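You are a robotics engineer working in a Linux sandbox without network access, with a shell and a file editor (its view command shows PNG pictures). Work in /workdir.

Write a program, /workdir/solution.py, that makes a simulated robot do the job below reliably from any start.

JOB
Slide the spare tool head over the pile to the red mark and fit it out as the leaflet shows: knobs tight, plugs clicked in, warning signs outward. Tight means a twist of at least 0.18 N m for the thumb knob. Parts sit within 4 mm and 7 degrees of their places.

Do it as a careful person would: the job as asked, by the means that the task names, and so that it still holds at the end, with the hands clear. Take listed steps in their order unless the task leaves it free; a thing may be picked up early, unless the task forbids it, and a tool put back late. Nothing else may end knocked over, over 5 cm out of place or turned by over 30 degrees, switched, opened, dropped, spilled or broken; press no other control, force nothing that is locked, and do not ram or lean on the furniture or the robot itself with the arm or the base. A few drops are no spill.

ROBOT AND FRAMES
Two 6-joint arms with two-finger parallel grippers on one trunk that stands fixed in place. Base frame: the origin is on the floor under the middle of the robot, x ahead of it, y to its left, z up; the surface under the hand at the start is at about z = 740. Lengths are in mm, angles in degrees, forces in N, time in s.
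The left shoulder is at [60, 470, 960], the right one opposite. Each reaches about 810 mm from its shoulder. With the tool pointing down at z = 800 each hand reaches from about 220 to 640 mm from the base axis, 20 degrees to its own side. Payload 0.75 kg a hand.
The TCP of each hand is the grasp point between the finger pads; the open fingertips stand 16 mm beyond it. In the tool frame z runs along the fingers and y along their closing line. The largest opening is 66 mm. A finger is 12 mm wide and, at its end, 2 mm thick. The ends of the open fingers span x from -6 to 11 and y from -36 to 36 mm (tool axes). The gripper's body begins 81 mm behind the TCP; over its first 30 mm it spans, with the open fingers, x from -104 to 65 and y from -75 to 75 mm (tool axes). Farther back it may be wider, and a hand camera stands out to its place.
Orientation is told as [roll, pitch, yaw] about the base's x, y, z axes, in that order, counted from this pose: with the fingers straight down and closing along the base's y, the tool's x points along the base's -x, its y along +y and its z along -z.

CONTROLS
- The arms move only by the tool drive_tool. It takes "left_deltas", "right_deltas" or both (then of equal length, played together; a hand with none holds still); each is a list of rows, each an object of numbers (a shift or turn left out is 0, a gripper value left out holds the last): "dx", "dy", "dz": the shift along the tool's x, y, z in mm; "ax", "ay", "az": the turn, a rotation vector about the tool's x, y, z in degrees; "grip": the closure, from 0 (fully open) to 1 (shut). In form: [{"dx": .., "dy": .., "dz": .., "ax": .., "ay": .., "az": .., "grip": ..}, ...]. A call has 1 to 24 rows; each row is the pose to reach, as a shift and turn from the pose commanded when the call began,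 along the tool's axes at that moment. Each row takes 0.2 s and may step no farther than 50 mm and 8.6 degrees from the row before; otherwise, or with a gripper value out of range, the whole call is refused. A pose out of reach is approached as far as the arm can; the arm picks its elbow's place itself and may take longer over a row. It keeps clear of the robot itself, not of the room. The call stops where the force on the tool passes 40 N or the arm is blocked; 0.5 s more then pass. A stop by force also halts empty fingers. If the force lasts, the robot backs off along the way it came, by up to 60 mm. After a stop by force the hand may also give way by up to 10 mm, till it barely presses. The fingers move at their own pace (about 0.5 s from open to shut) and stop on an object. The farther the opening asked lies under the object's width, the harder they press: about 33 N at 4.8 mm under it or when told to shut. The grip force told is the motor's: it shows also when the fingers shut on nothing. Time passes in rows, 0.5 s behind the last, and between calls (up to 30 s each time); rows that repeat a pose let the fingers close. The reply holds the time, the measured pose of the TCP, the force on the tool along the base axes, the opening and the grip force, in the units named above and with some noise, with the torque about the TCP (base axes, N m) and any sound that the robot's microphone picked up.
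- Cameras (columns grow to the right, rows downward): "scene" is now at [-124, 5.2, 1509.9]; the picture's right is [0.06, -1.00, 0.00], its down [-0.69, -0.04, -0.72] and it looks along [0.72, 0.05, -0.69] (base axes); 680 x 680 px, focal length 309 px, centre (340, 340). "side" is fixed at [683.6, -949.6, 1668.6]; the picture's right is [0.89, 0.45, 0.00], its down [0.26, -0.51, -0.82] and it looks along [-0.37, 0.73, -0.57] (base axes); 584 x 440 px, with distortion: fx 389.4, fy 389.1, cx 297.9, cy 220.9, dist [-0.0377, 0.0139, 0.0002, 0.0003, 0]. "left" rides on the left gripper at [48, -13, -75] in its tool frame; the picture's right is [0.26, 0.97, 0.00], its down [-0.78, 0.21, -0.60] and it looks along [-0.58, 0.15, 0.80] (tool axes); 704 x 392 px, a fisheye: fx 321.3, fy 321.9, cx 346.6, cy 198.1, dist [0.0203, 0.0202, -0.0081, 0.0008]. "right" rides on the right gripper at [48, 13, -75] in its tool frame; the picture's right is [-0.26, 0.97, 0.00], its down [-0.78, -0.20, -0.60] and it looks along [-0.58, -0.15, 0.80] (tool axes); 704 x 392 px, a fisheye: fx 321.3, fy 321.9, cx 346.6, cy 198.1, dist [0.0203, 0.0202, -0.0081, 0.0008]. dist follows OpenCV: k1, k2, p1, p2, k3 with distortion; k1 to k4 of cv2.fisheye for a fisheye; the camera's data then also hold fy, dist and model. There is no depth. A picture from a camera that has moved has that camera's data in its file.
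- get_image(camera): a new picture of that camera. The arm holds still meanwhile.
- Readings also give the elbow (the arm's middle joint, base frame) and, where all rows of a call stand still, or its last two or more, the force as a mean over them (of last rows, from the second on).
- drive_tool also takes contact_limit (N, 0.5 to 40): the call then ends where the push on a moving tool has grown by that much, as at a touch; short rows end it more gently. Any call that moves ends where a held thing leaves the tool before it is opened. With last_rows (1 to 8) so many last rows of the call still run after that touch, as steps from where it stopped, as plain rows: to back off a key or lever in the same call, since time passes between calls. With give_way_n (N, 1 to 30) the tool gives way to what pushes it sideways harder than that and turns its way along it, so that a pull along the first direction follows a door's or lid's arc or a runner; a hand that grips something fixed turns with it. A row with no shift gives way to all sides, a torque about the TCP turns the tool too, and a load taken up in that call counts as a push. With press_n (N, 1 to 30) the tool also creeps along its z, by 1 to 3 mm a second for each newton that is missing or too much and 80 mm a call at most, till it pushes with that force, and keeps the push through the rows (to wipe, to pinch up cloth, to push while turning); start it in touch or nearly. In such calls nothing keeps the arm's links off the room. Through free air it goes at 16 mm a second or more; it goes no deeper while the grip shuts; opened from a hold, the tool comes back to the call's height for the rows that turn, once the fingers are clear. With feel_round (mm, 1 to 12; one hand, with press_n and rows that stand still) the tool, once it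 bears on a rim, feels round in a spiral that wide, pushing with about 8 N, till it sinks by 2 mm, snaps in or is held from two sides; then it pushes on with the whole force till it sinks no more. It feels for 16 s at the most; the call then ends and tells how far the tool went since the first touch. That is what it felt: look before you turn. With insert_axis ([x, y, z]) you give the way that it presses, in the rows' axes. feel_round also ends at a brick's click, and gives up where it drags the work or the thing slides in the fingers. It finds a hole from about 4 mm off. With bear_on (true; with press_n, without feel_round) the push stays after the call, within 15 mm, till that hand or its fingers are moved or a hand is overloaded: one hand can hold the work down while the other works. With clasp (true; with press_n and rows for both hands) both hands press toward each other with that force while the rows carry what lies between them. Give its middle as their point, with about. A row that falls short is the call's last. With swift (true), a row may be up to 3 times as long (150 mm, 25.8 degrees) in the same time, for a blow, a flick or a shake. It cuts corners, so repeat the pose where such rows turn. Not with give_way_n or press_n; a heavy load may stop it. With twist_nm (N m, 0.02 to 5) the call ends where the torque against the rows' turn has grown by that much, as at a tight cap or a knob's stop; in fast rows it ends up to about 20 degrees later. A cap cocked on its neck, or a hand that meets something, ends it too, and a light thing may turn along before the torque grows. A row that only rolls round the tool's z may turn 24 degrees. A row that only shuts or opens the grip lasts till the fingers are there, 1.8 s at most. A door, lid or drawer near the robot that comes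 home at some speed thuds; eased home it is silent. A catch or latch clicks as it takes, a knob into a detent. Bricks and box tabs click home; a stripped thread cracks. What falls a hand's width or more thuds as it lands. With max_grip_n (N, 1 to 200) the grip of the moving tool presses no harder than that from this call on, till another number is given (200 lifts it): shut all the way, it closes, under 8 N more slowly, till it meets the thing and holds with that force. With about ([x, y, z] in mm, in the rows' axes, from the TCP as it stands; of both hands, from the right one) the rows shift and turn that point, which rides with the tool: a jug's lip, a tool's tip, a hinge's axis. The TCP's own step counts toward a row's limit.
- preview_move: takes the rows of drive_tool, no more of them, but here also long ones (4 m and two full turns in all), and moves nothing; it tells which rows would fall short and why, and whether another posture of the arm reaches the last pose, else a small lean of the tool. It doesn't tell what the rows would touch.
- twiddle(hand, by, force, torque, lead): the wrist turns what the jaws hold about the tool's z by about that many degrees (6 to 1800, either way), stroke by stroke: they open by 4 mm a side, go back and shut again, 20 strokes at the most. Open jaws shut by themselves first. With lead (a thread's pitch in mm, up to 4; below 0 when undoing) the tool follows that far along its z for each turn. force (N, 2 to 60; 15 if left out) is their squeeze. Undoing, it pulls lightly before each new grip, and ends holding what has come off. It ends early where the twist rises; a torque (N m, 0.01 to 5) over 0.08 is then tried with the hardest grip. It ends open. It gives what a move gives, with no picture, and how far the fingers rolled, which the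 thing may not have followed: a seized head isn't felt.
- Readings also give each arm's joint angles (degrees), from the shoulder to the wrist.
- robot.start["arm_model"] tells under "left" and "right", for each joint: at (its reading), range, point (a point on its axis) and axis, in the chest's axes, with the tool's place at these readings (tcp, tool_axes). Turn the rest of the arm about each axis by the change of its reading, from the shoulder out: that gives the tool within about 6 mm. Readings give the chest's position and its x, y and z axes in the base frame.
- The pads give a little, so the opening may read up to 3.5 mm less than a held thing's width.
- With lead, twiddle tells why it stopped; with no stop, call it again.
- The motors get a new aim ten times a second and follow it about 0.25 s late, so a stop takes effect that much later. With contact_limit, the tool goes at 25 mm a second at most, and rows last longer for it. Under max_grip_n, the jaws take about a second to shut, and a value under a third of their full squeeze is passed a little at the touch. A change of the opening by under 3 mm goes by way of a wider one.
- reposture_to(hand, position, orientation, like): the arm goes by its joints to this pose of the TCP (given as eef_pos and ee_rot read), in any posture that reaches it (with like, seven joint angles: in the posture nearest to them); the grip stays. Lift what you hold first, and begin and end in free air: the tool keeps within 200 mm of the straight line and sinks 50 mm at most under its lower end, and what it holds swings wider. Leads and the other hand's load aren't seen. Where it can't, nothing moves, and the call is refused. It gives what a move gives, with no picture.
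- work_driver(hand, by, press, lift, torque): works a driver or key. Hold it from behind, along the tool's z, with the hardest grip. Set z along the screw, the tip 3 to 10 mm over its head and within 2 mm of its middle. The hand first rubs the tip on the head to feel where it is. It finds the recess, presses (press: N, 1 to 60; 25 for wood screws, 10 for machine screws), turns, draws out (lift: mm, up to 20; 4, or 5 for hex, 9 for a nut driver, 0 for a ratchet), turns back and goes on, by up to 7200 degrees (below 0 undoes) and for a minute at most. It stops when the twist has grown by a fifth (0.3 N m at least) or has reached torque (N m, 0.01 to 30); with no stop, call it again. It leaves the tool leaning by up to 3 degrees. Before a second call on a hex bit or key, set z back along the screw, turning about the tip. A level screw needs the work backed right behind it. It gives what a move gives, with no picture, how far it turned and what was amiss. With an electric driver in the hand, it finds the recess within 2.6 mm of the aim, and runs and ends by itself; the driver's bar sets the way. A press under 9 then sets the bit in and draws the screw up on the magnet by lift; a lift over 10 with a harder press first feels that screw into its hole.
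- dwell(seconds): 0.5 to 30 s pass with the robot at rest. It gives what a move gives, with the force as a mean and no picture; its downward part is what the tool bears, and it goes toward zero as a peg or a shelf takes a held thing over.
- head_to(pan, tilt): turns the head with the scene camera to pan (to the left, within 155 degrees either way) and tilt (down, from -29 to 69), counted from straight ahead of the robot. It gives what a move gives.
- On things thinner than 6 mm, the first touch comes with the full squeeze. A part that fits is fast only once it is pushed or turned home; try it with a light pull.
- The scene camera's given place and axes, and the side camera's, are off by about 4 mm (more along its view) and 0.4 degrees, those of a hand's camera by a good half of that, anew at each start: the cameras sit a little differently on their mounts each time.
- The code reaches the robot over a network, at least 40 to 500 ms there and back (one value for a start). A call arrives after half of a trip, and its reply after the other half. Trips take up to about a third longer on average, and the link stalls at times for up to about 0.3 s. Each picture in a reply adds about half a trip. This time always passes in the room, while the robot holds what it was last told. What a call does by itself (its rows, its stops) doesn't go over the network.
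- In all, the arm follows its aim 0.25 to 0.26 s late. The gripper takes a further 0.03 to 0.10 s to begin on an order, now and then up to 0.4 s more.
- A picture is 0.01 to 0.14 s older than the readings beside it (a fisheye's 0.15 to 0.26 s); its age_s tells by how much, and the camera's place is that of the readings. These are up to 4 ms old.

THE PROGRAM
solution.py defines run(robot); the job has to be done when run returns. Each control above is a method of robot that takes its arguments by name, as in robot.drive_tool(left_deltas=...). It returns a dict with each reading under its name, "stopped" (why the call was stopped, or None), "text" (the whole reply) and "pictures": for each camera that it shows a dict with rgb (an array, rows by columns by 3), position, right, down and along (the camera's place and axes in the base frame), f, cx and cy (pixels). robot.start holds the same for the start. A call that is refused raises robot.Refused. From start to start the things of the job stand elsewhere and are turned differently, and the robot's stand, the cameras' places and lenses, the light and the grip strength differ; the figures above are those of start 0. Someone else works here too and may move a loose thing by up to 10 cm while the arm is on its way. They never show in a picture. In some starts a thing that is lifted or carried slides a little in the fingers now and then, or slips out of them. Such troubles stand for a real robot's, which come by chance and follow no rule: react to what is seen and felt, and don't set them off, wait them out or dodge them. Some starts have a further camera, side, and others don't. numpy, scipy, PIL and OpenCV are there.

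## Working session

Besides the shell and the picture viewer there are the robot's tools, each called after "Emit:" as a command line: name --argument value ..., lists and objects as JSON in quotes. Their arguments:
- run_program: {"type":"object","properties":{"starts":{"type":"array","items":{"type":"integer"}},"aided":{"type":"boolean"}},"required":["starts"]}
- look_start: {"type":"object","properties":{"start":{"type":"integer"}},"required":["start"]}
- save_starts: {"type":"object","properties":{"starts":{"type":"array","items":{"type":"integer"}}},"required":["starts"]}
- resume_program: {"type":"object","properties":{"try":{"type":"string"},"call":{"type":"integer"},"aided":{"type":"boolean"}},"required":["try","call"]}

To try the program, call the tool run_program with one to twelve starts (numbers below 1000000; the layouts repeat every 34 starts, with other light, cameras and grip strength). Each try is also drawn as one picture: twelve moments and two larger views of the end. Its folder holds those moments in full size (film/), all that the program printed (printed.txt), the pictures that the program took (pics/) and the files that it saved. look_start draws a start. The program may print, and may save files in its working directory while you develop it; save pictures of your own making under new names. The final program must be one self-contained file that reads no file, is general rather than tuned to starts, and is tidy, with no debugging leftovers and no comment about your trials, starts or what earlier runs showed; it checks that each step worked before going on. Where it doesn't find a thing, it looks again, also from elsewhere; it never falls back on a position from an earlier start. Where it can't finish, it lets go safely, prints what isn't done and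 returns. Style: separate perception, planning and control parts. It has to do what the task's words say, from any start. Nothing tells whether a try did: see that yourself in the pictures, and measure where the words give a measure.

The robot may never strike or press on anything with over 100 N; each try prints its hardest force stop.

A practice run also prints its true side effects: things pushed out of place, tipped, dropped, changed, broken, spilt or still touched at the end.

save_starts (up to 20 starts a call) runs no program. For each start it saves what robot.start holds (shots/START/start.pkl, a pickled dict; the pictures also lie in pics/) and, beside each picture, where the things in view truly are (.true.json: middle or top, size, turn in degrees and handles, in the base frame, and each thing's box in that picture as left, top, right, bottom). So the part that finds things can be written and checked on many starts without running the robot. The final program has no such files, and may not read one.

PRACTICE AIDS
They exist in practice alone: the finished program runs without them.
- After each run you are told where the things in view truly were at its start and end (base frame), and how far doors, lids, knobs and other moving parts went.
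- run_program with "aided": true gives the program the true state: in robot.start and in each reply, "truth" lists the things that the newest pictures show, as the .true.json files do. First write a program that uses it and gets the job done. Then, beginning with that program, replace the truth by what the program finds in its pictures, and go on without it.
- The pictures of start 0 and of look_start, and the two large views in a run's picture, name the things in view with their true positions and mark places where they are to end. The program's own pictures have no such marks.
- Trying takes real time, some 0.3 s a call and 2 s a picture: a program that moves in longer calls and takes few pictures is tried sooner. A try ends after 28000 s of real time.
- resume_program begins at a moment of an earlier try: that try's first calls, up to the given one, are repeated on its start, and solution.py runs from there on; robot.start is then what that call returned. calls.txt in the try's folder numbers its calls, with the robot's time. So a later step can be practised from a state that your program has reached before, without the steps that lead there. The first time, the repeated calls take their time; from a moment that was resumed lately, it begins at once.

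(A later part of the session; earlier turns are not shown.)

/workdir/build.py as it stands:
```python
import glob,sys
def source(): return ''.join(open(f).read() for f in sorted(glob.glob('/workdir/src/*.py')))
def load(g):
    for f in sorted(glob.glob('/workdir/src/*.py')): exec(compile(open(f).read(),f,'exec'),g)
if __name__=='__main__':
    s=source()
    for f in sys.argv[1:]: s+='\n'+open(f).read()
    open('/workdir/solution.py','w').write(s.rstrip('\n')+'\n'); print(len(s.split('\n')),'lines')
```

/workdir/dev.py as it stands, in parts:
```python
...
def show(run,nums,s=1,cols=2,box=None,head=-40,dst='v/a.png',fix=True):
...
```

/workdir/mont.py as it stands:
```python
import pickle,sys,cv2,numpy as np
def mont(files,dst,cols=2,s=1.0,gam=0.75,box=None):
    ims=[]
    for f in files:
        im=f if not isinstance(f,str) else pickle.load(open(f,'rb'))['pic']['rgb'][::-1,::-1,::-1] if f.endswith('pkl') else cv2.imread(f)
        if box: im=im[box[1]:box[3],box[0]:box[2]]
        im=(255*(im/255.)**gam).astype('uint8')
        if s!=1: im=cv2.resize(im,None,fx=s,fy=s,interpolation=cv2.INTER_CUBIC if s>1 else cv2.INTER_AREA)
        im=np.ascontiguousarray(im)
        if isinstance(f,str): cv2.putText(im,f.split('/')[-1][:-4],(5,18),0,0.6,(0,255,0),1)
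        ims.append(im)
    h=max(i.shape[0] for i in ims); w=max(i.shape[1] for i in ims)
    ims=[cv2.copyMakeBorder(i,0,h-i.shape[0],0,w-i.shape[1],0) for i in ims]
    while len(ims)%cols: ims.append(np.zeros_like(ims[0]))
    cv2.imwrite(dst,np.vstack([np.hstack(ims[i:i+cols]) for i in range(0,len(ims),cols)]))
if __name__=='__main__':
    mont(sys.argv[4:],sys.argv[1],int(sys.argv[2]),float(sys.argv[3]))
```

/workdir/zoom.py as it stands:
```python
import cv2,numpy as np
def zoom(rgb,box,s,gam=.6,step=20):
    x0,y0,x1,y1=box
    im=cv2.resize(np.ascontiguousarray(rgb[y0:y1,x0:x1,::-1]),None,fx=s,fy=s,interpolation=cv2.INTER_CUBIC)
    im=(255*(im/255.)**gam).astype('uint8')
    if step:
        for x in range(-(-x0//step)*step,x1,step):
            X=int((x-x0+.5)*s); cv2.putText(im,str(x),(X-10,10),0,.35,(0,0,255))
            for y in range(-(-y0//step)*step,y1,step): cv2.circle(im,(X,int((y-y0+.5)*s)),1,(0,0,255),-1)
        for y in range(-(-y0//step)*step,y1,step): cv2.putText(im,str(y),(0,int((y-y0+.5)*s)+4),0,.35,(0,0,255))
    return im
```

```bash
cd /workdir; n=$(grep -n "^== vv" runs/053_start113/log.txt | head -1 | cut -d: -f1); tail -n +$n runs/053_start113/log.txt | grep -v "settle\|pre \|squeeze\|witness" | cut -c1-150 | head -120
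```

```text
== vv 0 left 1 g 32 50/-90 50/-30 cost 8.8 t 1095.4
   grip left 22.8 22.3 [-8.9, -0.5, 3.6]
   [126] held [-0.4 0.1 -0.9 1.5 -0.2 -1.9] 0.78 110 cam 0.61 w 22.8
   [127] held [0.3 -0.1 -0.2 -0.1 -0.0 0.3] 0.64 111 cam 0.73 w 22.8
   tip to [0.0 0.0 14.4] [0.8 -0.7 22.8] [8.1, -7.8, 2.6]
   [128] held [-0.1 0.1 0.2 -0.0 -0.2 -0.1] 0.68 110 cam 0.73 w 22.8
   tip to [0.0 0.0 23.4] [-0.3 0.5 20.3] [-15.2, 13.7, -2.4]
   tip to [-0.7 0.4 30.4] [-0.2 0.3 26.9] [-5.4, 5.2, -2.9]
   [129] held [-1.0 0.2 3.6 -0.2 3.5 -0.4] 0.73 103 cam 0.74 w 22.8
   [130] held [-0.1 -0.0 0.0 0.0 0.3 0.1] 0.74 103 cam None w 22.8
   tip to [-0.7 0.4 14.4] [0.5 0.1 17.4] [12.3, -13.1, 3.3]
   [131] held [-0.2 -0.0 0.4 0.0 1.0 0.0] 0.71 86 cam 0.71 w 22.8
   tip to [0.6 0.0 1.9] [2.1 -1.4 12.8] [2.8, -4.4, 6.1]
   tip to [0.6 0.0 0.0] [2.9 -1.7 7.6] [6.0, -6.3, 8.1]
   tip to [0.6 0.0 0.0] [3.1 -1.8 6.4] [11.9, -14.8, 8.9]
   tip to [0.6 0.0 0.0] [3.0 -1.7 6.6] [16.3, -16.5, 8.4]
   press -6.0 [3.6, -4.1, 7.0] [37.8 -64.5 141.3]
   press -12.0 [15.8, -14.9, 12.5] [37.7 -63.0 141.0]
   press -18.0 [2.4, 0.5, 18.0] [37.5 -60.2 140.7]
   press -24.0 [-0.2, 2.2, 23.6] [37.8 -55.0 139.4]
   tip to [0.6 0.0 30.4] [-0.2 8.9 9.6] [-20.0, 21.4, -2.2]
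   [132] held [0.9 -0.3 -3.7 -1.6 -8.4 2.5] 0.72 89 cam None w 22.5
>>> Trying again: the vacuum valve has slid too far in the fingers.
   HEAD moved 9.8 to -30.0
   [133] held [0.1 -0.0 0.2 0.3 -3.5 -0.2] 0.75 95 cam 0.63 w 22.5
== vv 0 left 1 g 32 held 50/10 cost 1.1 t 1161.6
   [134] held [-0.7 0.2 4.9 -0.3 -36.0 -0.3] 0.68 79 cam 0.64 w 22.5
   [135] held [1.7 -0.3 -1.6 -0.7 -3.6 0.2] 0.86 77 cam 0.69 w 22.5
== slide left 50/-30 t 1177.8
   HEAD moved -10.0 to -40.0
== vv 0 left 1 g 12 60/12 60/-20 cost 7.2 t 1192.8
>>> Trying again: the vacuum valve is not where it was.
== searched 3 139 1215.0 rg[5 -310 0] rg[5 -400 0] sg[75 -356 0] bn[140 99 0] bn[160 438 0] vv[-100 -30 11]L missing []
== vv 0 left 1 g 33 27/-168 60/-20 cost 6.5 t 1215.0
   grip left 22.5 23.4 [4.6, -7.1, 0.2]
   [142] held [-0.8 -0.2 -2.1 -0.1 -0.5 0.5] 0.69 88 cam 0.61 w 22.5
   [143] held [0.2 0.0 0.3 0.3 1.9 -0.5] 0.76 80 cam 0.68 w 22.5
   [144] held [-0.0 0.0 -0.1 0.0 -0.1 -0.1] 0.79 83 cam 0.67 w 22.5
   tip to [0.0 0.0 14.4] [1.6 -0.3 20.5] [1.9, -3.2, 6.8]
   [145] held [-0.0 -0.0 -0.2 -0.0 -1.3 0.0] 0.86 82 cam 0.73 w 22.5
   tip to [0.0 0.0 23.4] [-0.7 0.6 20.2] [-6.5, 9.0, -2.5]
   tip to [-1.3 0.3 30.4] [-2.4 -0.2 27.7] [-0.3, 1.3, -6.4]
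   [146] held [0.1 0.1 -0.2 0.1 -0.0 -0.2] 0.82 88 cam 0.67 w 22.5
   tip to [-1.3 0.3 14.4] [-0.9 0.2 16.6] [5.1, -5.5, 5.3]
   [147] held [-0.1 -0.0 0.2 0.0 -0.6 -0.0] 0.82 74 cam 0.65 w 22.5
   tip to [-0.3 -0.1 0.9] [0.5 -1.8 7.8] [-16.2, 16.4, 11.0]
   tip to [-0.3 -0.1 0.0] [1.1 -1.8 6.0] [2.5, -6.3, 9.1]
   tip to [-0.3 -0.1 0.0] [1.0 -1.5 5.3] [13.3, -14.3, 6.6]
   press -6.0 [5.0, -4.3, 7.2] [37.6 -66.4 137.0]
   press -12.0 [2.2, -2.4, 13.0] [37.5 -65.7 136.3]
   press -18.0 [8.1, -5.5, 16.3] [37.5 -63.5 134.7]
   ! left 1269.0 ['heard: snap']
   press -24.0 [6.9, -3.8, 21.3] [37.4 -59.8 131.7]
   [148] seated vv [0.1 0.3 0.3 -2.7 -1.1 -0.0] z 92.8 0.22 84 cam 0.51
   HEAD moved 6.0 to -34.0
   [149] seated vv [0.3 -0.2 0.3 -0.8 -0.0 0.0] z 92.8 0.81 86 cam 0.76
== slide left 50/-40 t 1288.8
   HEAD moved -6.7 to -40.7
== bn 0 left 1 g 31 40/-0 40/-40 cost 2.4 t 1305.8
   grip left 14.7 24.1 [5.3, 0.7, 1.2]
   [152] held [-1.6 -0.2 -0.8 -0.2 -0.7 0.4] 0.81 93 cam None w 14.7
   [153] held [-0.1 0.0 0.4 0.0 0.1 -0.1] 0.69 93 cam 0.73 w 14.7
   tip to [0.0 0.0 18.7] [1.2 -1.3 21.8] [0.7, -2.0, 7.5]
   [154] held [0.5 -0.1 -0.9 0.0 -1.7 0.1] 0.68 79 cam 0.72 w 14.7
   tip to [0.0 0.0 18.7] [1.6 -2.1 21.9] [6.9, -8.8, 6.6]
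   [155] held [-0.3 0.1 0.6 0.1 2.1 -0.1] 0.64 79 cam 0.72 w 14.7
   tip to [1.1 -1.2 6.1] [0.8 -0.7 8.9] [2.2, -2.7, 8.9]
   tip to [1.1 -1.2 0.0] [1.8 -1.9 8.2] [-16.9, 17.6, 9.5]
   press -6.0 [7.2, -8.2, 11.6] [-60.5 -60.4 130.9]
   press -12.0 [7.2, -5.5, 10.7] [-62.9 -57.7 125.1]
   ! left 1347.3 ['heard: snap']
   press -18.0 [0.2, 0.3, 16.4] [-63.2 -55.1 123.8]
   HEAD moved 2.7 to -38.0
   [156] seated bn [-0.0 0.1 0.9 -0.9 -1.3 0.0] z 77.2 0.77 68 cam 0.73
== sg F left 1 g 141 54/38 40/11 cost 37.9 t 1352.5
== sg F right 1 g 8 28/97 32/72 cost 37.9 t 1352.5
   grip right 5.1 23.7 [-0.2, 0.6, -6.0]
   [159] held [2.1 0.3 3.5 -0.4 -1.4 0.3] 0.85 119 cam None w 3.0
   [160] held [4.1 0.7 7.2 -0.0 4.4 0.2] 0.49 128 cam None w 3.0
   [161] held [4.1 -0.6 8.1 3.7 3.6 -0.1] 0.48 127 cam None w 3.0
   [162] held [1.3 -0.1 3.5 0.3 -1.5 -0.2] 0.76 120 cam 0.73 w 3.0
   [163] offered [-0.4 -5.6 -5.5 -1.0 0.2 -0.3] 0.89 73
   [164] offered [0.0 1.0 1.1 0.5 -0.3 0.2] 0.9 74
   [165] offered [0.1 0.6 0.7 -0.2 0.0 -0.1] 0.89 76
   grip left 3.0 24.5 [-2.9, 1.6, 1.8]
   [166] held [3.4 0.2 -2.0 -0.2 -0.0 0.1] 0.81 100 cam 0.6 w 3.0
== sweep 0 left 1 t 1441.1
   [167] held [-0.0 0.4 -0.1 0.4 0.6 -0.3] 0.8 97 cam None w 3.0
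   [168] held [-0.3 0.1 0.7 0.1 -0.3 0.2] 0.81 96 cam None w 3.0
   swept [121.3 434.5 132.5] [4.7, 0.3, -6.7]
   [169] held [-0.2 -0.0 0.5 0.0 0.0 0.1] 0.78 94 cam None w 3.0
== sg F right 1 g 204 65/-3 0/45 cost 12.6 t 1513.2
== sg F left 1 g 141 held 42/-158 cost 12.6 t 1513.2
   [170] held [2.4 -0.5 -1.4 -0.4 -8.6 0.1] 0.79 100 cam 0.71 w 3.0
   [171] offered [-1.0 4.6 4.5 0.1 -1.4 2.1] 0.98 103
   [172] offered [-0.0 0.0 -0.1 0.7 -0.1 -0.4] 0.95 113
   [173] offered [-0.0 -0.1 -0.1 0.2 -0.0 -0.2] 0.92 114
   grip right 47.4 23.1 [5.7, 2.8, 0.0]
   [174] held [-1.6 0.0 0.0 -1.7 -0.5 -1.7] 0.96 113 cam 0.68 w 47.4
   [175] held [-0.0 0.0 -0.0 -0.7 -0.8 -0.3] 0.8 116 cam 0.72 w 47.1
   [176] held [-0.0 0.0 -0.0 0.0 -0.0 0.0] 0.79 116 cam 0.68 w 47.1
== searched 3 179 1596.8 rg[5 -310 0] rg[5 -400 0] sg[-131 -329 2]L bn[123 416 7]L missing []
== bn 1 left 1 g 85 30/2 90/-80 cost 16.4 t 1596.8
   grip left 45.6 22.6 [0.5, 0.3, -0.8]
   [182] held [1.6 0.1 0.4 -0.3 0.8 1.0] 0.59 88 cam None w 45.6
   [183] held [1.7 0.1 1.4 1.3 -3.2 0.3] 0.78 84 cam 0.71 w 45.3
   [184] held [0.0 0.1 -0.0 0.3 0.1 0.0] 0.83 84 cam 0.7 w 45.3
   tip to [0.0 0.0 18.7] [0.4 -3.9 33.4] [-16.3, 16.6, 18.4]
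   [185] held [0.0 -0.0 -0.2 0.5 0.1 0.2] 0.8 85 cam None w 45.3
   tip to [0.0 0.0 27.7] [-0.1 -4.2 33.3] [7.9, -17.2, -1.4]
   tip to [0.0 1.9 34.7] [-1.3 -0.5 32.6] [4.7, -14.8, -5.6]
   [186] held [-0.0 0.0 0.2 -0.5 -0.1 -0.2] 0.78 85 cam 0.47 w 45.3
   tip to [0.0 1.9 18.7] [-1.0 -4.8 32.8] [-19.6, 16.8, 18.3]
   [187] held [-0.0 -0.0 0.1 -0.2 -0.1 -0.1] 0.81 85 cam None w 45.3
   tip to [0.0 1.9 27.7] [-0.9 -4.3 32.9] [7.1, -19.4, -4.5]
   tip to [1.3 3.4 34.7] [-1.5 1.5 32.4] [5.4, -18.2, -6.9]
   [188] held [-0.1 0.0 0.2 -0.1 -0.1 -0.0] 0.79 85 cam 0.47 w 45.3
   tip to [1.3 3.4 18.7] [-0.5 -4.4 32.5] [-19.8, 16.0, 18.7]
   [189] held [-0.0 -0.1 0.0 -0.5 -0.1 -0.2] 0.8 85 cam None w 45.3
   tip to [1.3 3.4 27.7] [-0.4 -4.0 32.6] [5.5, -19.8, -3.2]
```

```bash
cd /workdir && grep -B14 -A8 ">>> Trying" runs/053_start48/log.txt | cut -c1-170; for s in 72 80; do echo -- $s; grep -B7 -A1 "HEAD moved -[4-9]\.. to -4[4-9]" runs/053_start$s/log.txt | cut -c1-120; done; tail -qn1 runs/053_*/log.txt
```

```text
   settle [0.0 0.0 26.7] [-1.2 1.3 -1.0]
   settle [0.0 0.0 26.7] [-1.0 0.8 -1.1]
   tip to [0.0 0.0 18.7] [-1.2 1.0 14.8] [10.8, -9.4, 3.6]
   [114] held [0.1 -0.0 -0.3 -0.9 -2.7 -0.0] 0.86 59 cam 0.76 w 14.8
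   tip to [-0.3 -0.1 0.0] [0.2 -0.9 5.8] [5.6, -3.3, 12.0]
   tip to [-0.3 -0.1 0.0] [0.0 -1.0 3.7] [5.0, -4.3, 12.2]
   tip to [-0.3 -0.1 0.0] [0.2 -1.3 1.4] [4.4, -4.2, 12.6]
   ! left 1072.4 ['heard: snap']
   press -6.0 [9.9, -9.1, 12.1] [-58.3 -21.3 119.4]
   [115] seated bn [0.4 -0.1 -0.6 0.1 -0.5 0.0] z 75.7 0.94 66 cam 0.75
== bn 0 left 1 g 70 10/-0 10/-50 cost 8.8 t 1076.5
   [116] pre [0.0 0.0 0.0 0.0 0.0 0.0] 0.0 0 cam (0.68, 87)
   [117] pre [0.0 0.0 0.0 0.0 0.0 0.0] 0.0 0 cam None
   ! left 1103.7 ['stopped in row 2 (left hand): the force on the tool passed its limit at 40 N (the readings are from after the stop); the commanded pose is now the meas
>>> Trying again: the left hand was stopped.
== bn 0 left 1 g 27 10/0 0/-50 cost 10.0 t 1106.5
   [118] pre [0.8 -0.3 0.0 0.0 0.0 -0.0] 0.88 38 cam None
   [119] pre [0.0 0.0 0.0 0.0 0.0 0.0] 0.0 0 cam None
   squeeze 5 16.0
   grip left 14.8 24.9 [-25.0, 7.4, 1.2]
   [120] held [2.5 -0.2 5.6 -3.3 0.9 0.1] 0.82 64 cam None w 14.8
   [121] held [2.9 -0.2 4.8 6.3 0.4 -0.0] 0.81 67 cam None w 14.8
   [122] held [2.6 -0.1 5.6 1.6 0.8 0.1] 0.82 65 cam None w 14.8
-- 72
   tip to [0.1 -0.3 3.3] [0.9 1.4 9.2] [-0.2, 0.9, 11.8]
   tip to [0.1 -0.3 0.0] [2.9 2.8 8.5] [0.4, 1.3, 16.3]
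   press -6.0 [2.5, 3.1, 11.2] [-57.0 -61.5 135.2]
   press -12.0 [1.8, 0.6, 10.5] [-59.5 -63.7 131.2]
   press -18.0 [8.5, 7.0, 14.4] [-60.1 -65.0 130.1]
   press -24.0 [8.8, 6.2, 18.6] [-60.0 -69.0 128.2]
   tip to [0.1 -0.3 34.7] [-3.0 -6.7 23.6] [-1.6, -2.1, -6.2]
   HEAD moved -6.4 to -46.5
   [148] held [-1.1 0.0 -1.9 0.2 -6.0 -0.1] 0.84 88 cam 0.74 w 14.6
-- 80
real time 2074 robot 2239.3 MB 334 cpu 241
real time 1177 robot 1212.3 MB 329 cpu 135
real time 1338 robot 1411.2 MB 328 cpu 176
real time 1130 robot 1163.6 MB 328 cpu 139
real time 1372 robot 1475.2 MB 355 cpu 240
real time 1551 robot 1642.4 MB 384 cpu 236
real time 1429 robot 1555.7 MB 324 cpu 235
real time 1810 robot 2151.1 MB 328 cpu 260
```

```bash
cd /workdir && n=$(grep -n "^== bn 1 left 1 g 85" runs/053_start113/log.txt | head -1 | cut -d: -f1); tail -n +$((n+18)) runs/053_start113/log.txt | grep -v "settle\|pre \|squeeze\|witness" | cut -c1-150 | head -90; python - <<'E'
from dev import *
show('053_start113',[184,185,187,189],head=-38)
E
cp v/a.png v/b.png; python - <<'E'
from dev import *
show('053_start48',[116,117,118,119])
E
```

```text
   [187] held [-0.0 -0.0 0.1 -0.2 -0.1 -0.1] 0.81 85 cam None w 45.3
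   tip to [0.0 1.9 27.7] [-0.9 -4.3 32.9] [7.1, -19.4, -4.5]
   tip to [1.3 3.4 34.7] [-1.5 1.5 32.4] [5.4, -18.2, -6.9]
   [188] held [-0.1 0.0 0.2 -0.1 -0.1 -0.0] 0.79 85 cam 0.47 w 45.3
   tip to [1.3 3.4 18.7] [-0.5 -4.4 32.5] [-19.8, 16.0, 18.7]
   [189] held [-0.0 -0.1 0.0 -0.5 -0.1 -0.2] 0.8 85 cam None w 45.3
   tip to [1.3 3.4 27.7] [-0.4 -4.0 32.6] [5.5, -19.8, -3.2]
   tip to [1.1 5.4 34.7] [-1.4 4.5 32.0] [6.1, -18.7, -6.3]
   [190] held [0.1 -0.0 -0.3 0.1 0.1 -0.0] 0.79 84 cam 0.48 w 45.3
   tip to [1.1 5.4 18.7] [-1.6 -3.1 32.3] [-22.4, 16.2, 18.7]
   [191] held [-0.1 0.0 0.0 0.5 -0.0 0.1] 0.78 84 cam None w 45.3
   tip to [1.1 5.4 27.7] [-1.7 -0.9 32.1] [4.9, -18.7, -4.5]
   tip to [0.5 6.1 34.7] [-2.2 2.6 32.2] [5.8, -18.6, -7.2]
   [192] held [0.1 -0.0 -0.4 0.2 0.2 -0.1] 0.73 84 cam None w 45.3
   tip to [0.5 6.1 18.7] [-2.3 0.2 32.2] [-11.3, 2.0, 16.5]
   [193] held [-0.0 0.0 0.2 0.1 -0.1 0.3] 0.79 84 cam None w 45.3
   tip to [0.5 6.1 27.7] [-2.4 0.1 32.0] [5.5, -18.6, -3.3]
   tip to [0.3 5.3 34.7] [-2.4 1.5 31.9] [4.0, -19.4, -7.0]
   [194] held [-0.0 0.0 -0.1 0.3 0.1 -0.3] 0.74 85 cam None w 45.3
   tip to [0.3 5.3 18.7] [-2.5 -1.2 31.9] [-17.7, 11.6, 17.8]
   [195] held [0.2 -0.1 -0.1 -0.0 0.1 0.3] 0.75 85 cam None w 45.3
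   tip to [0.3 5.3 27.7] [-2.9 -0.8 31.9] [1.8, -16.0, 7.3]
   tip to [1.0 4.5 34.7] [-2.6 0.0 32.2] [4.5, -19.3, -6.9]
   [196] held [-0.2 0.2 0.3 0.1 -0.1 -0.2] 0.76 86 cam None w 45.3
   tip to [1.0 4.5 18.7] [-2.0 -2.9 32.1] [-21.8, 15.1, 18.8]
   [197] held [-0.1 -0.0 0.2 -0.4 -0.1 -0.4] 0.74 85 cam None w 45.3
   tip to [1.0 4.5 27.7] [-1.8 -2.2 32.3] [5.1, -19.3, -3.9]
   tip to [2.1 4.8 34.7] [-1.7 0.5 32.0] [3.7, -18.9, -7.0]
   [198] held [0.1 -0.0 -0.2 0.4 0.2 0.3] 0.75 84 cam None w 45.3
   tip to [2.1 4.8 18.7] [-2.1 -4.0 32.4] [-6.3, -6.6, 13.8]
   [199] held [0.0 -0.0 -0.1 0.0 0.0 0.1] 0.78 85 cam None w 45.3
   tip to [2.1 4.8 27.7] [-2.0 -4.4 32.2] [2.6, -17.9, -2.8]
   tip to [3.9 5.9 34.7] [-2.0 -1.0 32.3] [3.0, -19.6, -7.1]
   [200] held [-0.1 0.0 0.1 0.0 -0.1 0.0] 0.8 85 cam None w 45.3
   [201] held [0.2 -0.1 -0.3 0.1 0.2 0.1] 0.75 85 cam None w 45.3
   tip to [3.9 5.9 18.7] [0.9 -0.2 34.3] [-9.9, -2.7, 16.8]
   [202] held [-0.0 0.0 0.3 -0.5 -0.2 0.1] 0.77 86 cam None w 45.3
   tip to [3.9 5.9 27.7] [1.4 -0.2 34.4] [-2.4, -9.0, 10.4]
   tip to [3.5 7.2 34.7] [1.3 2.6 34.4] [4.7, -18.5, -4.4]
   [203] held [-0.1 0.0 -0.0 0.4 0.0 -0.0] 0.81 86 cam None w 45.3
   tip to [3.5 7.2 18.7] [1.0 0.7 34.3] [-23.1, 19.0, 21.3]
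   [204] held [0.1 -0.1 -0.1 0.0 0.0 0.2] 0.73 85 cam None w 45.3
   tip to [3.5 7.2 27.7] [0.7 1.2 34.3] [-2.2, -12.9, 10.4]
   tip to [2.4 7.9 34.7] [0.8 2.4 34.2] [5.5, -19.4, -6.1]
   [205] held [0.0 -0.0 -0.2 0.1 0.1 -0.1] 0.78 85 cam None w 45.3
   tip to [2.4 7.9 18.7] [0.3 1.9 34.0] [-4.5, -6.6, 13.8]
   [206] held [0.0 -0.0 0.1 -0.0 -0.1 0.2] 0.74 85 cam None w 45.3
   tip to [2.4 7.9 27.7] [0.6 3.3 34.1] [6.7, -18.1, 2.1]
   tip to [1.0 7.6 34.7] [-0.3 6.8 33.8] [6.6, -18.3, -6.1]
   [207] held [0.0 0.0 -0.1 0.3 0.1 -0.0] 0.79 85 cam None w 45.3
   tip to [1.0 7.6 18.7] [-0.5 3.2 33.9] [-19.1, 13.4, 18.5]
   [208] held [-0.1 0.0 0.3 -0.7 -0.2 -0.3] 0.78 85 cam None w 45.3
   tip to [1.0 7.6 27.7] [-0.0 3.1 34.0] [0.2, -13.0, 4.2]
   tip to [0.1 6.4 34.7] [-0.6 5.6 33.4] [6.5, -18.2, -5.5]
   [209] held [0.1 0.0 -0.2 0.4 0.1 0.1] 0.82 86 cam None w 45.3
   ! left 1766.8 ['stopped in row 6 (left hand): the force on the tool passed its limit at 40 N (the readings are from after the stop); the commanded 
>>> Trying again: the left hand was stopped.
   [210] held [-0.0 -0.1 0.1 -0.3 -0.1 -0.1] 0.82 85 cam None w 45.3
== bn 1 left 1 g 85 held 8/37 cost 2.3 t 1768.1
   ! left 1780.6 ['stopped in row 5 (left hand): the held thing left the tool; the commanded pose is now the measured one']
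>>> Trying again: the blower nozzle slipped out of the left hand.
== searched 3 213 1798.4 rg[5 -310 0] rg[5 -400 0] sg[-131 -329 2]L bn[-68 -68 100] missing []
== bn 1 left 1 g 31 40/-50 40/-10 cost 2.5 t 1798.4
   HEAD moved -22.5 to -60.5
>>> Trying again: the blower nozzle is not where it was.
== searched 3 217 1822.1 rg[5 -310 0] rg[5 -400 0] sg[-131 -329 2]L bn[-115 119 7]L missing []
== slide left 50/-40 t 1822.1
   HEAD moved 20.2 to -40.3
== bn 1 left 1 g 32 41/134 50/-0 cost 7.7 t 1840.7
   grip left 14.4 23.9 [6.8, 0.2, 6.4]
   [220] held [2.8 -0.2 -2.5 0.7 -1.1 -0.4] 0.78 91 cam None w 14.4
   [221] held [0.1 0.2 0.2 0.0 -0.0 -0.2] 0.76 91 cam 0.71 w 14.4
   tip to [0.0 0.0 18.7] [0.3 -0.1 17.9] [2.2, -4.7, 5.4]
   [222] held [-1.6 0.4 5.0 0.1 10.1 -1.5] 0.82 59 cam 0.64 w 14.4
   tip to [-1.9 -0.4 0.4] [-0.3 -1.0 7.6] [-0.9, -3.1, 11.0]
   tip to [-1.9 -0.4 0.0] [-0.4 -1.0 6.8] [0.0, -1.0, 11.5]
   press -6.0 [6.7, -4.1, 7.4] [-63.5 -17.6 127.7]
   ! left 1888.2 ['heard: snap']
   press -12.0 [4.8, 1.1, 12.9] [-64.8 -16.1 124.0]
   [223] seated bn [0.0 0.0 1.3 -0.3 -1.1 -0.0] z 77.6 0.8 74 cam 0.67
== sg 0 left 1 g 109 50/-9 50/-90 cost 19.1 t 1892.3
== sg 0 right 1 g 204 0/45 40/-51 cost 19.1 t 1892.3
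   press -9.0 [5.2, 1.7, 14.4] [-127.7 -290.5 13.4]
   grip right 47.7 21.7 [-1.9, 1.8, 12.5]
   [226] held [1.9 0.1 0.2 -0.1 -6.0 -2.7] 0.86 111 cam 0.64 w 47.4
   [227] held [-0.0 0.2 -0.2 0.9 0.3 0.3] 0.85 109 cam 0.7 w 47.4
   [228] offered [-4.6 1.4 1.1 -0.2 2.5 -1.6] 0.63 158
   [229] offered [-0.3 -0.5 -0.4 0.0 0.8 -0.8] 0.68 130
   [230] offered [-0.3 -0.1 0.1 0.2 0.2 0.4] 0.57 120
   grip left 3.9 2.5 [-10.0, 7.6, 0.0]
```

View /workdir/v/b.png

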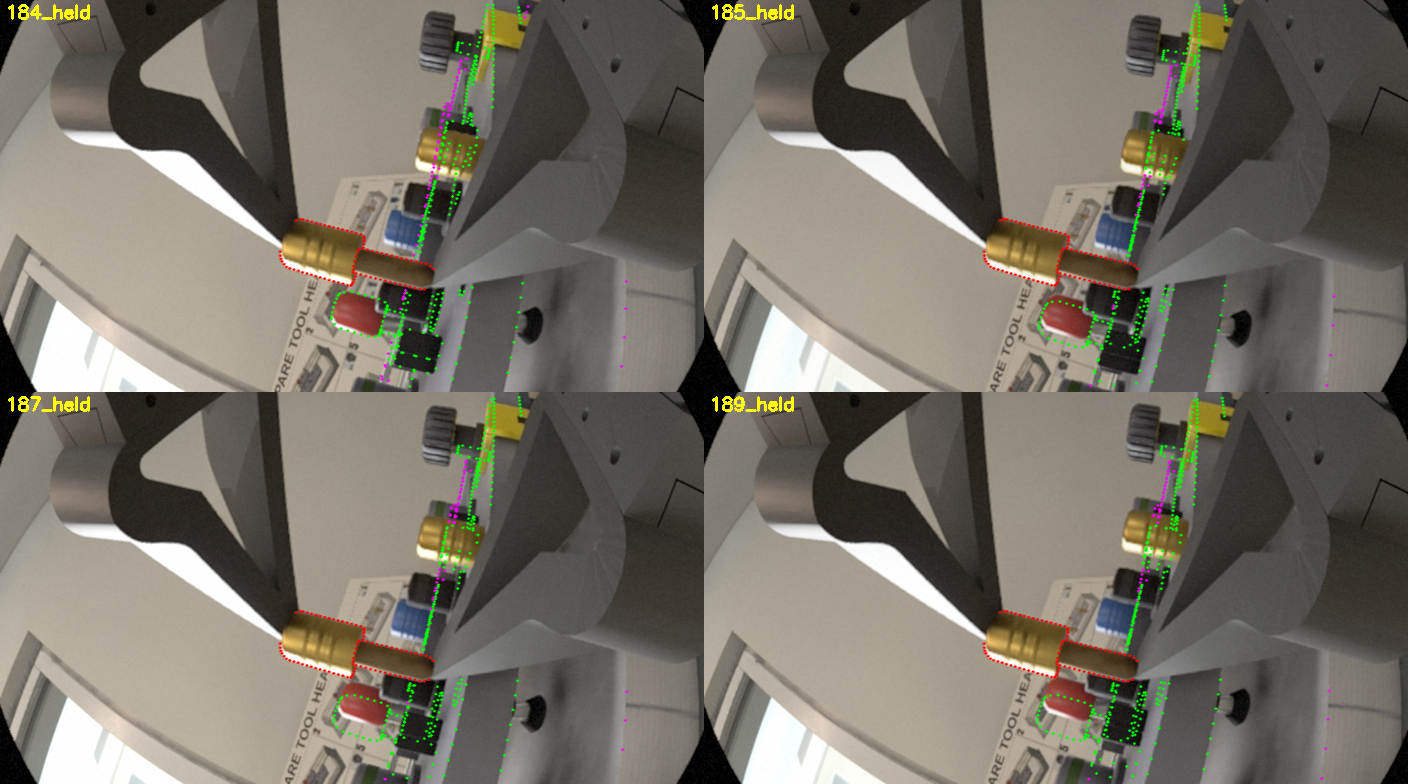

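View /workdir/v/a.png

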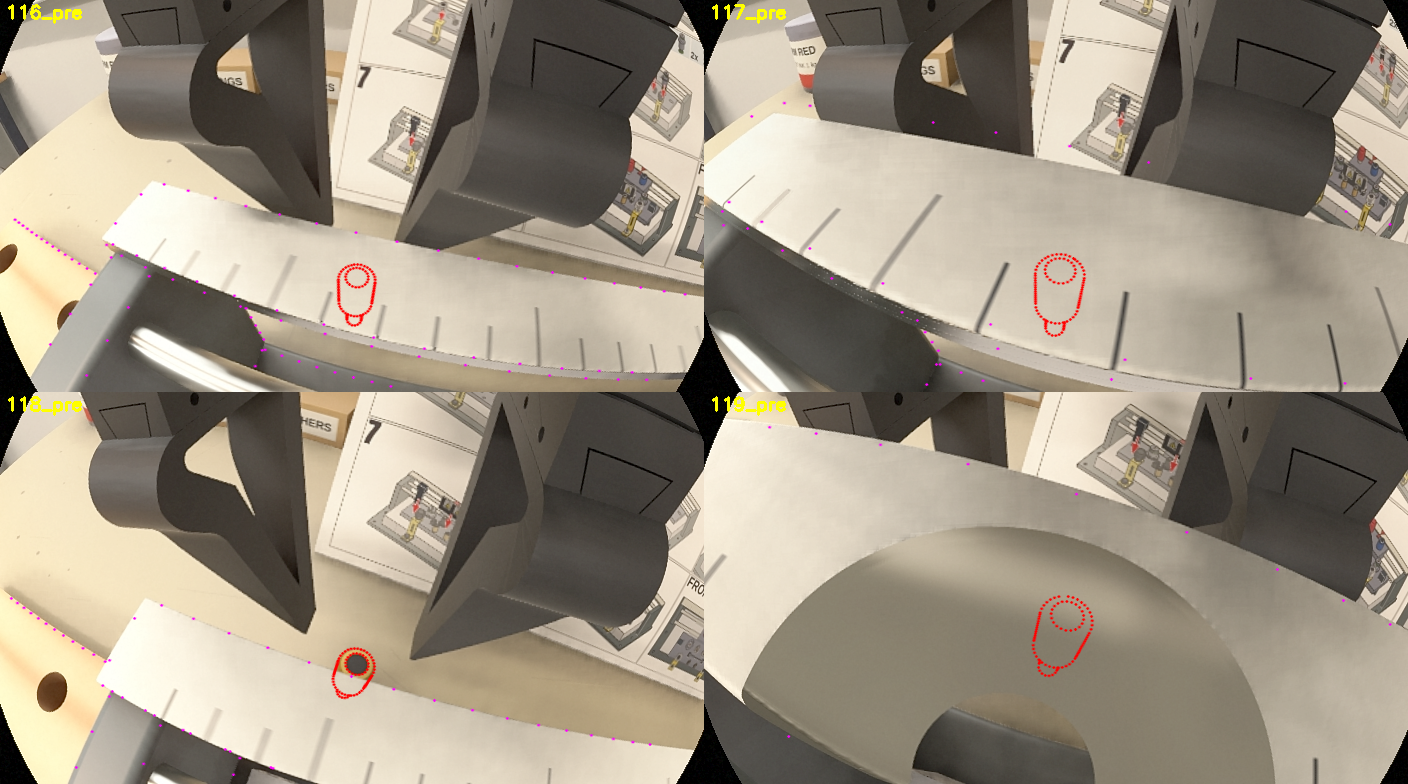

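```bash
cd /workdir && ls && wc -l src/* && grep -n "end_pinches" -r src
```

```text
__pycache__
a.txt
b.txt
b1.py
b2.py
b3.py
ba0.pkl
ba0.py
build.py
c1.py
crop.py
dev.py
e1.py
e2.py
e3.py
e3_.py
e4.py
e5.py
e6.py
e7.py
ed.py
ed1.py
ed10.py
ed11.py
ed12.py
ed13.py
ed14.py
ed15.py
ed16.py
ed2.py
ed3.py
ed4.py
ed5.py
ed6.py
ed7.py
ed8.py
ed9.py
em.py
em2.py
em3.py
fb.json
fb.py
fix1.pkl
fix2.py
fix3.pkl
fix3.py
fix4.pkl
fix4.py
fixfit.py
fr.pkl
fr.py
fr2.py
h0.py
h1.py
h2.py
h2a.txt
h2b.txt
h3.py
hh.py
j1.py
j2.py
j3.py
j4.py
j5.py
j6.py
j7.py
k1.py
k2.py
k3.py
k4.py
k5.py
l1.py
lay.py
leaflets.pkl
lg.py
m1.py
m_a.txt
m_b.txt
mkviews.py
mock.py
mont.py
o1.txt
p1.py
p2.py
p3.py
p4.py
p5.py
partfit.py
partfit2.py
pb.json
pb.py
pba.py
pics
plot.py
pnp7.pkl
pnp7b.pkl
runs
s1.py
s10.py
s1a.txt
s2.py
s4.py
s5.py
s6.py
s7.py
s8.py
s9.py
shots
solution.py
src
src_033
src_042
src_044
src_046
src_047
src_049
src_050
src_052
st.py
st2.py
start0
sv.py
t1.py
t2.py
t3.py
t4.py
t5.py
t6.py
truth.py
tw.py
v
views.pkl
vis.py
xarm.py
xlib.py
z1.py
z2.py
z3.py
z4.py
z5.py
z6.py
z7.py
z8.py
zoom.py
    18 src/00_head.py
   252 src/10_geometry.py
    78 src/15_linkage.py
    61 src/20_models.py
    72 src/22_fixture.py
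   187 src/24_parts.py
   107 src/30_bench.py
   232 src/40_camera.py
   137 src/42_calibration.py
   108 src/44_parts_seen.py
   206 src/46_search.py
   541 src/50_planning.py
   134 src/52_sweeping.py
   209 src/60_arm.py
   491 src/70_hand.py
   329 src/80_job.py
  3162 total
src/24_parts.py:66:def end_pinches(length):
src/24_parts.py:99:    grasps = top_pinches(stem + 14, top - 1, 2 * radius) + end_pinches(top)
src/24_parts.py:110:    grasps = top_pinches(KNOB_GRIP[2], 26.5, 30, best=10) + end_pinches(28.3)
```

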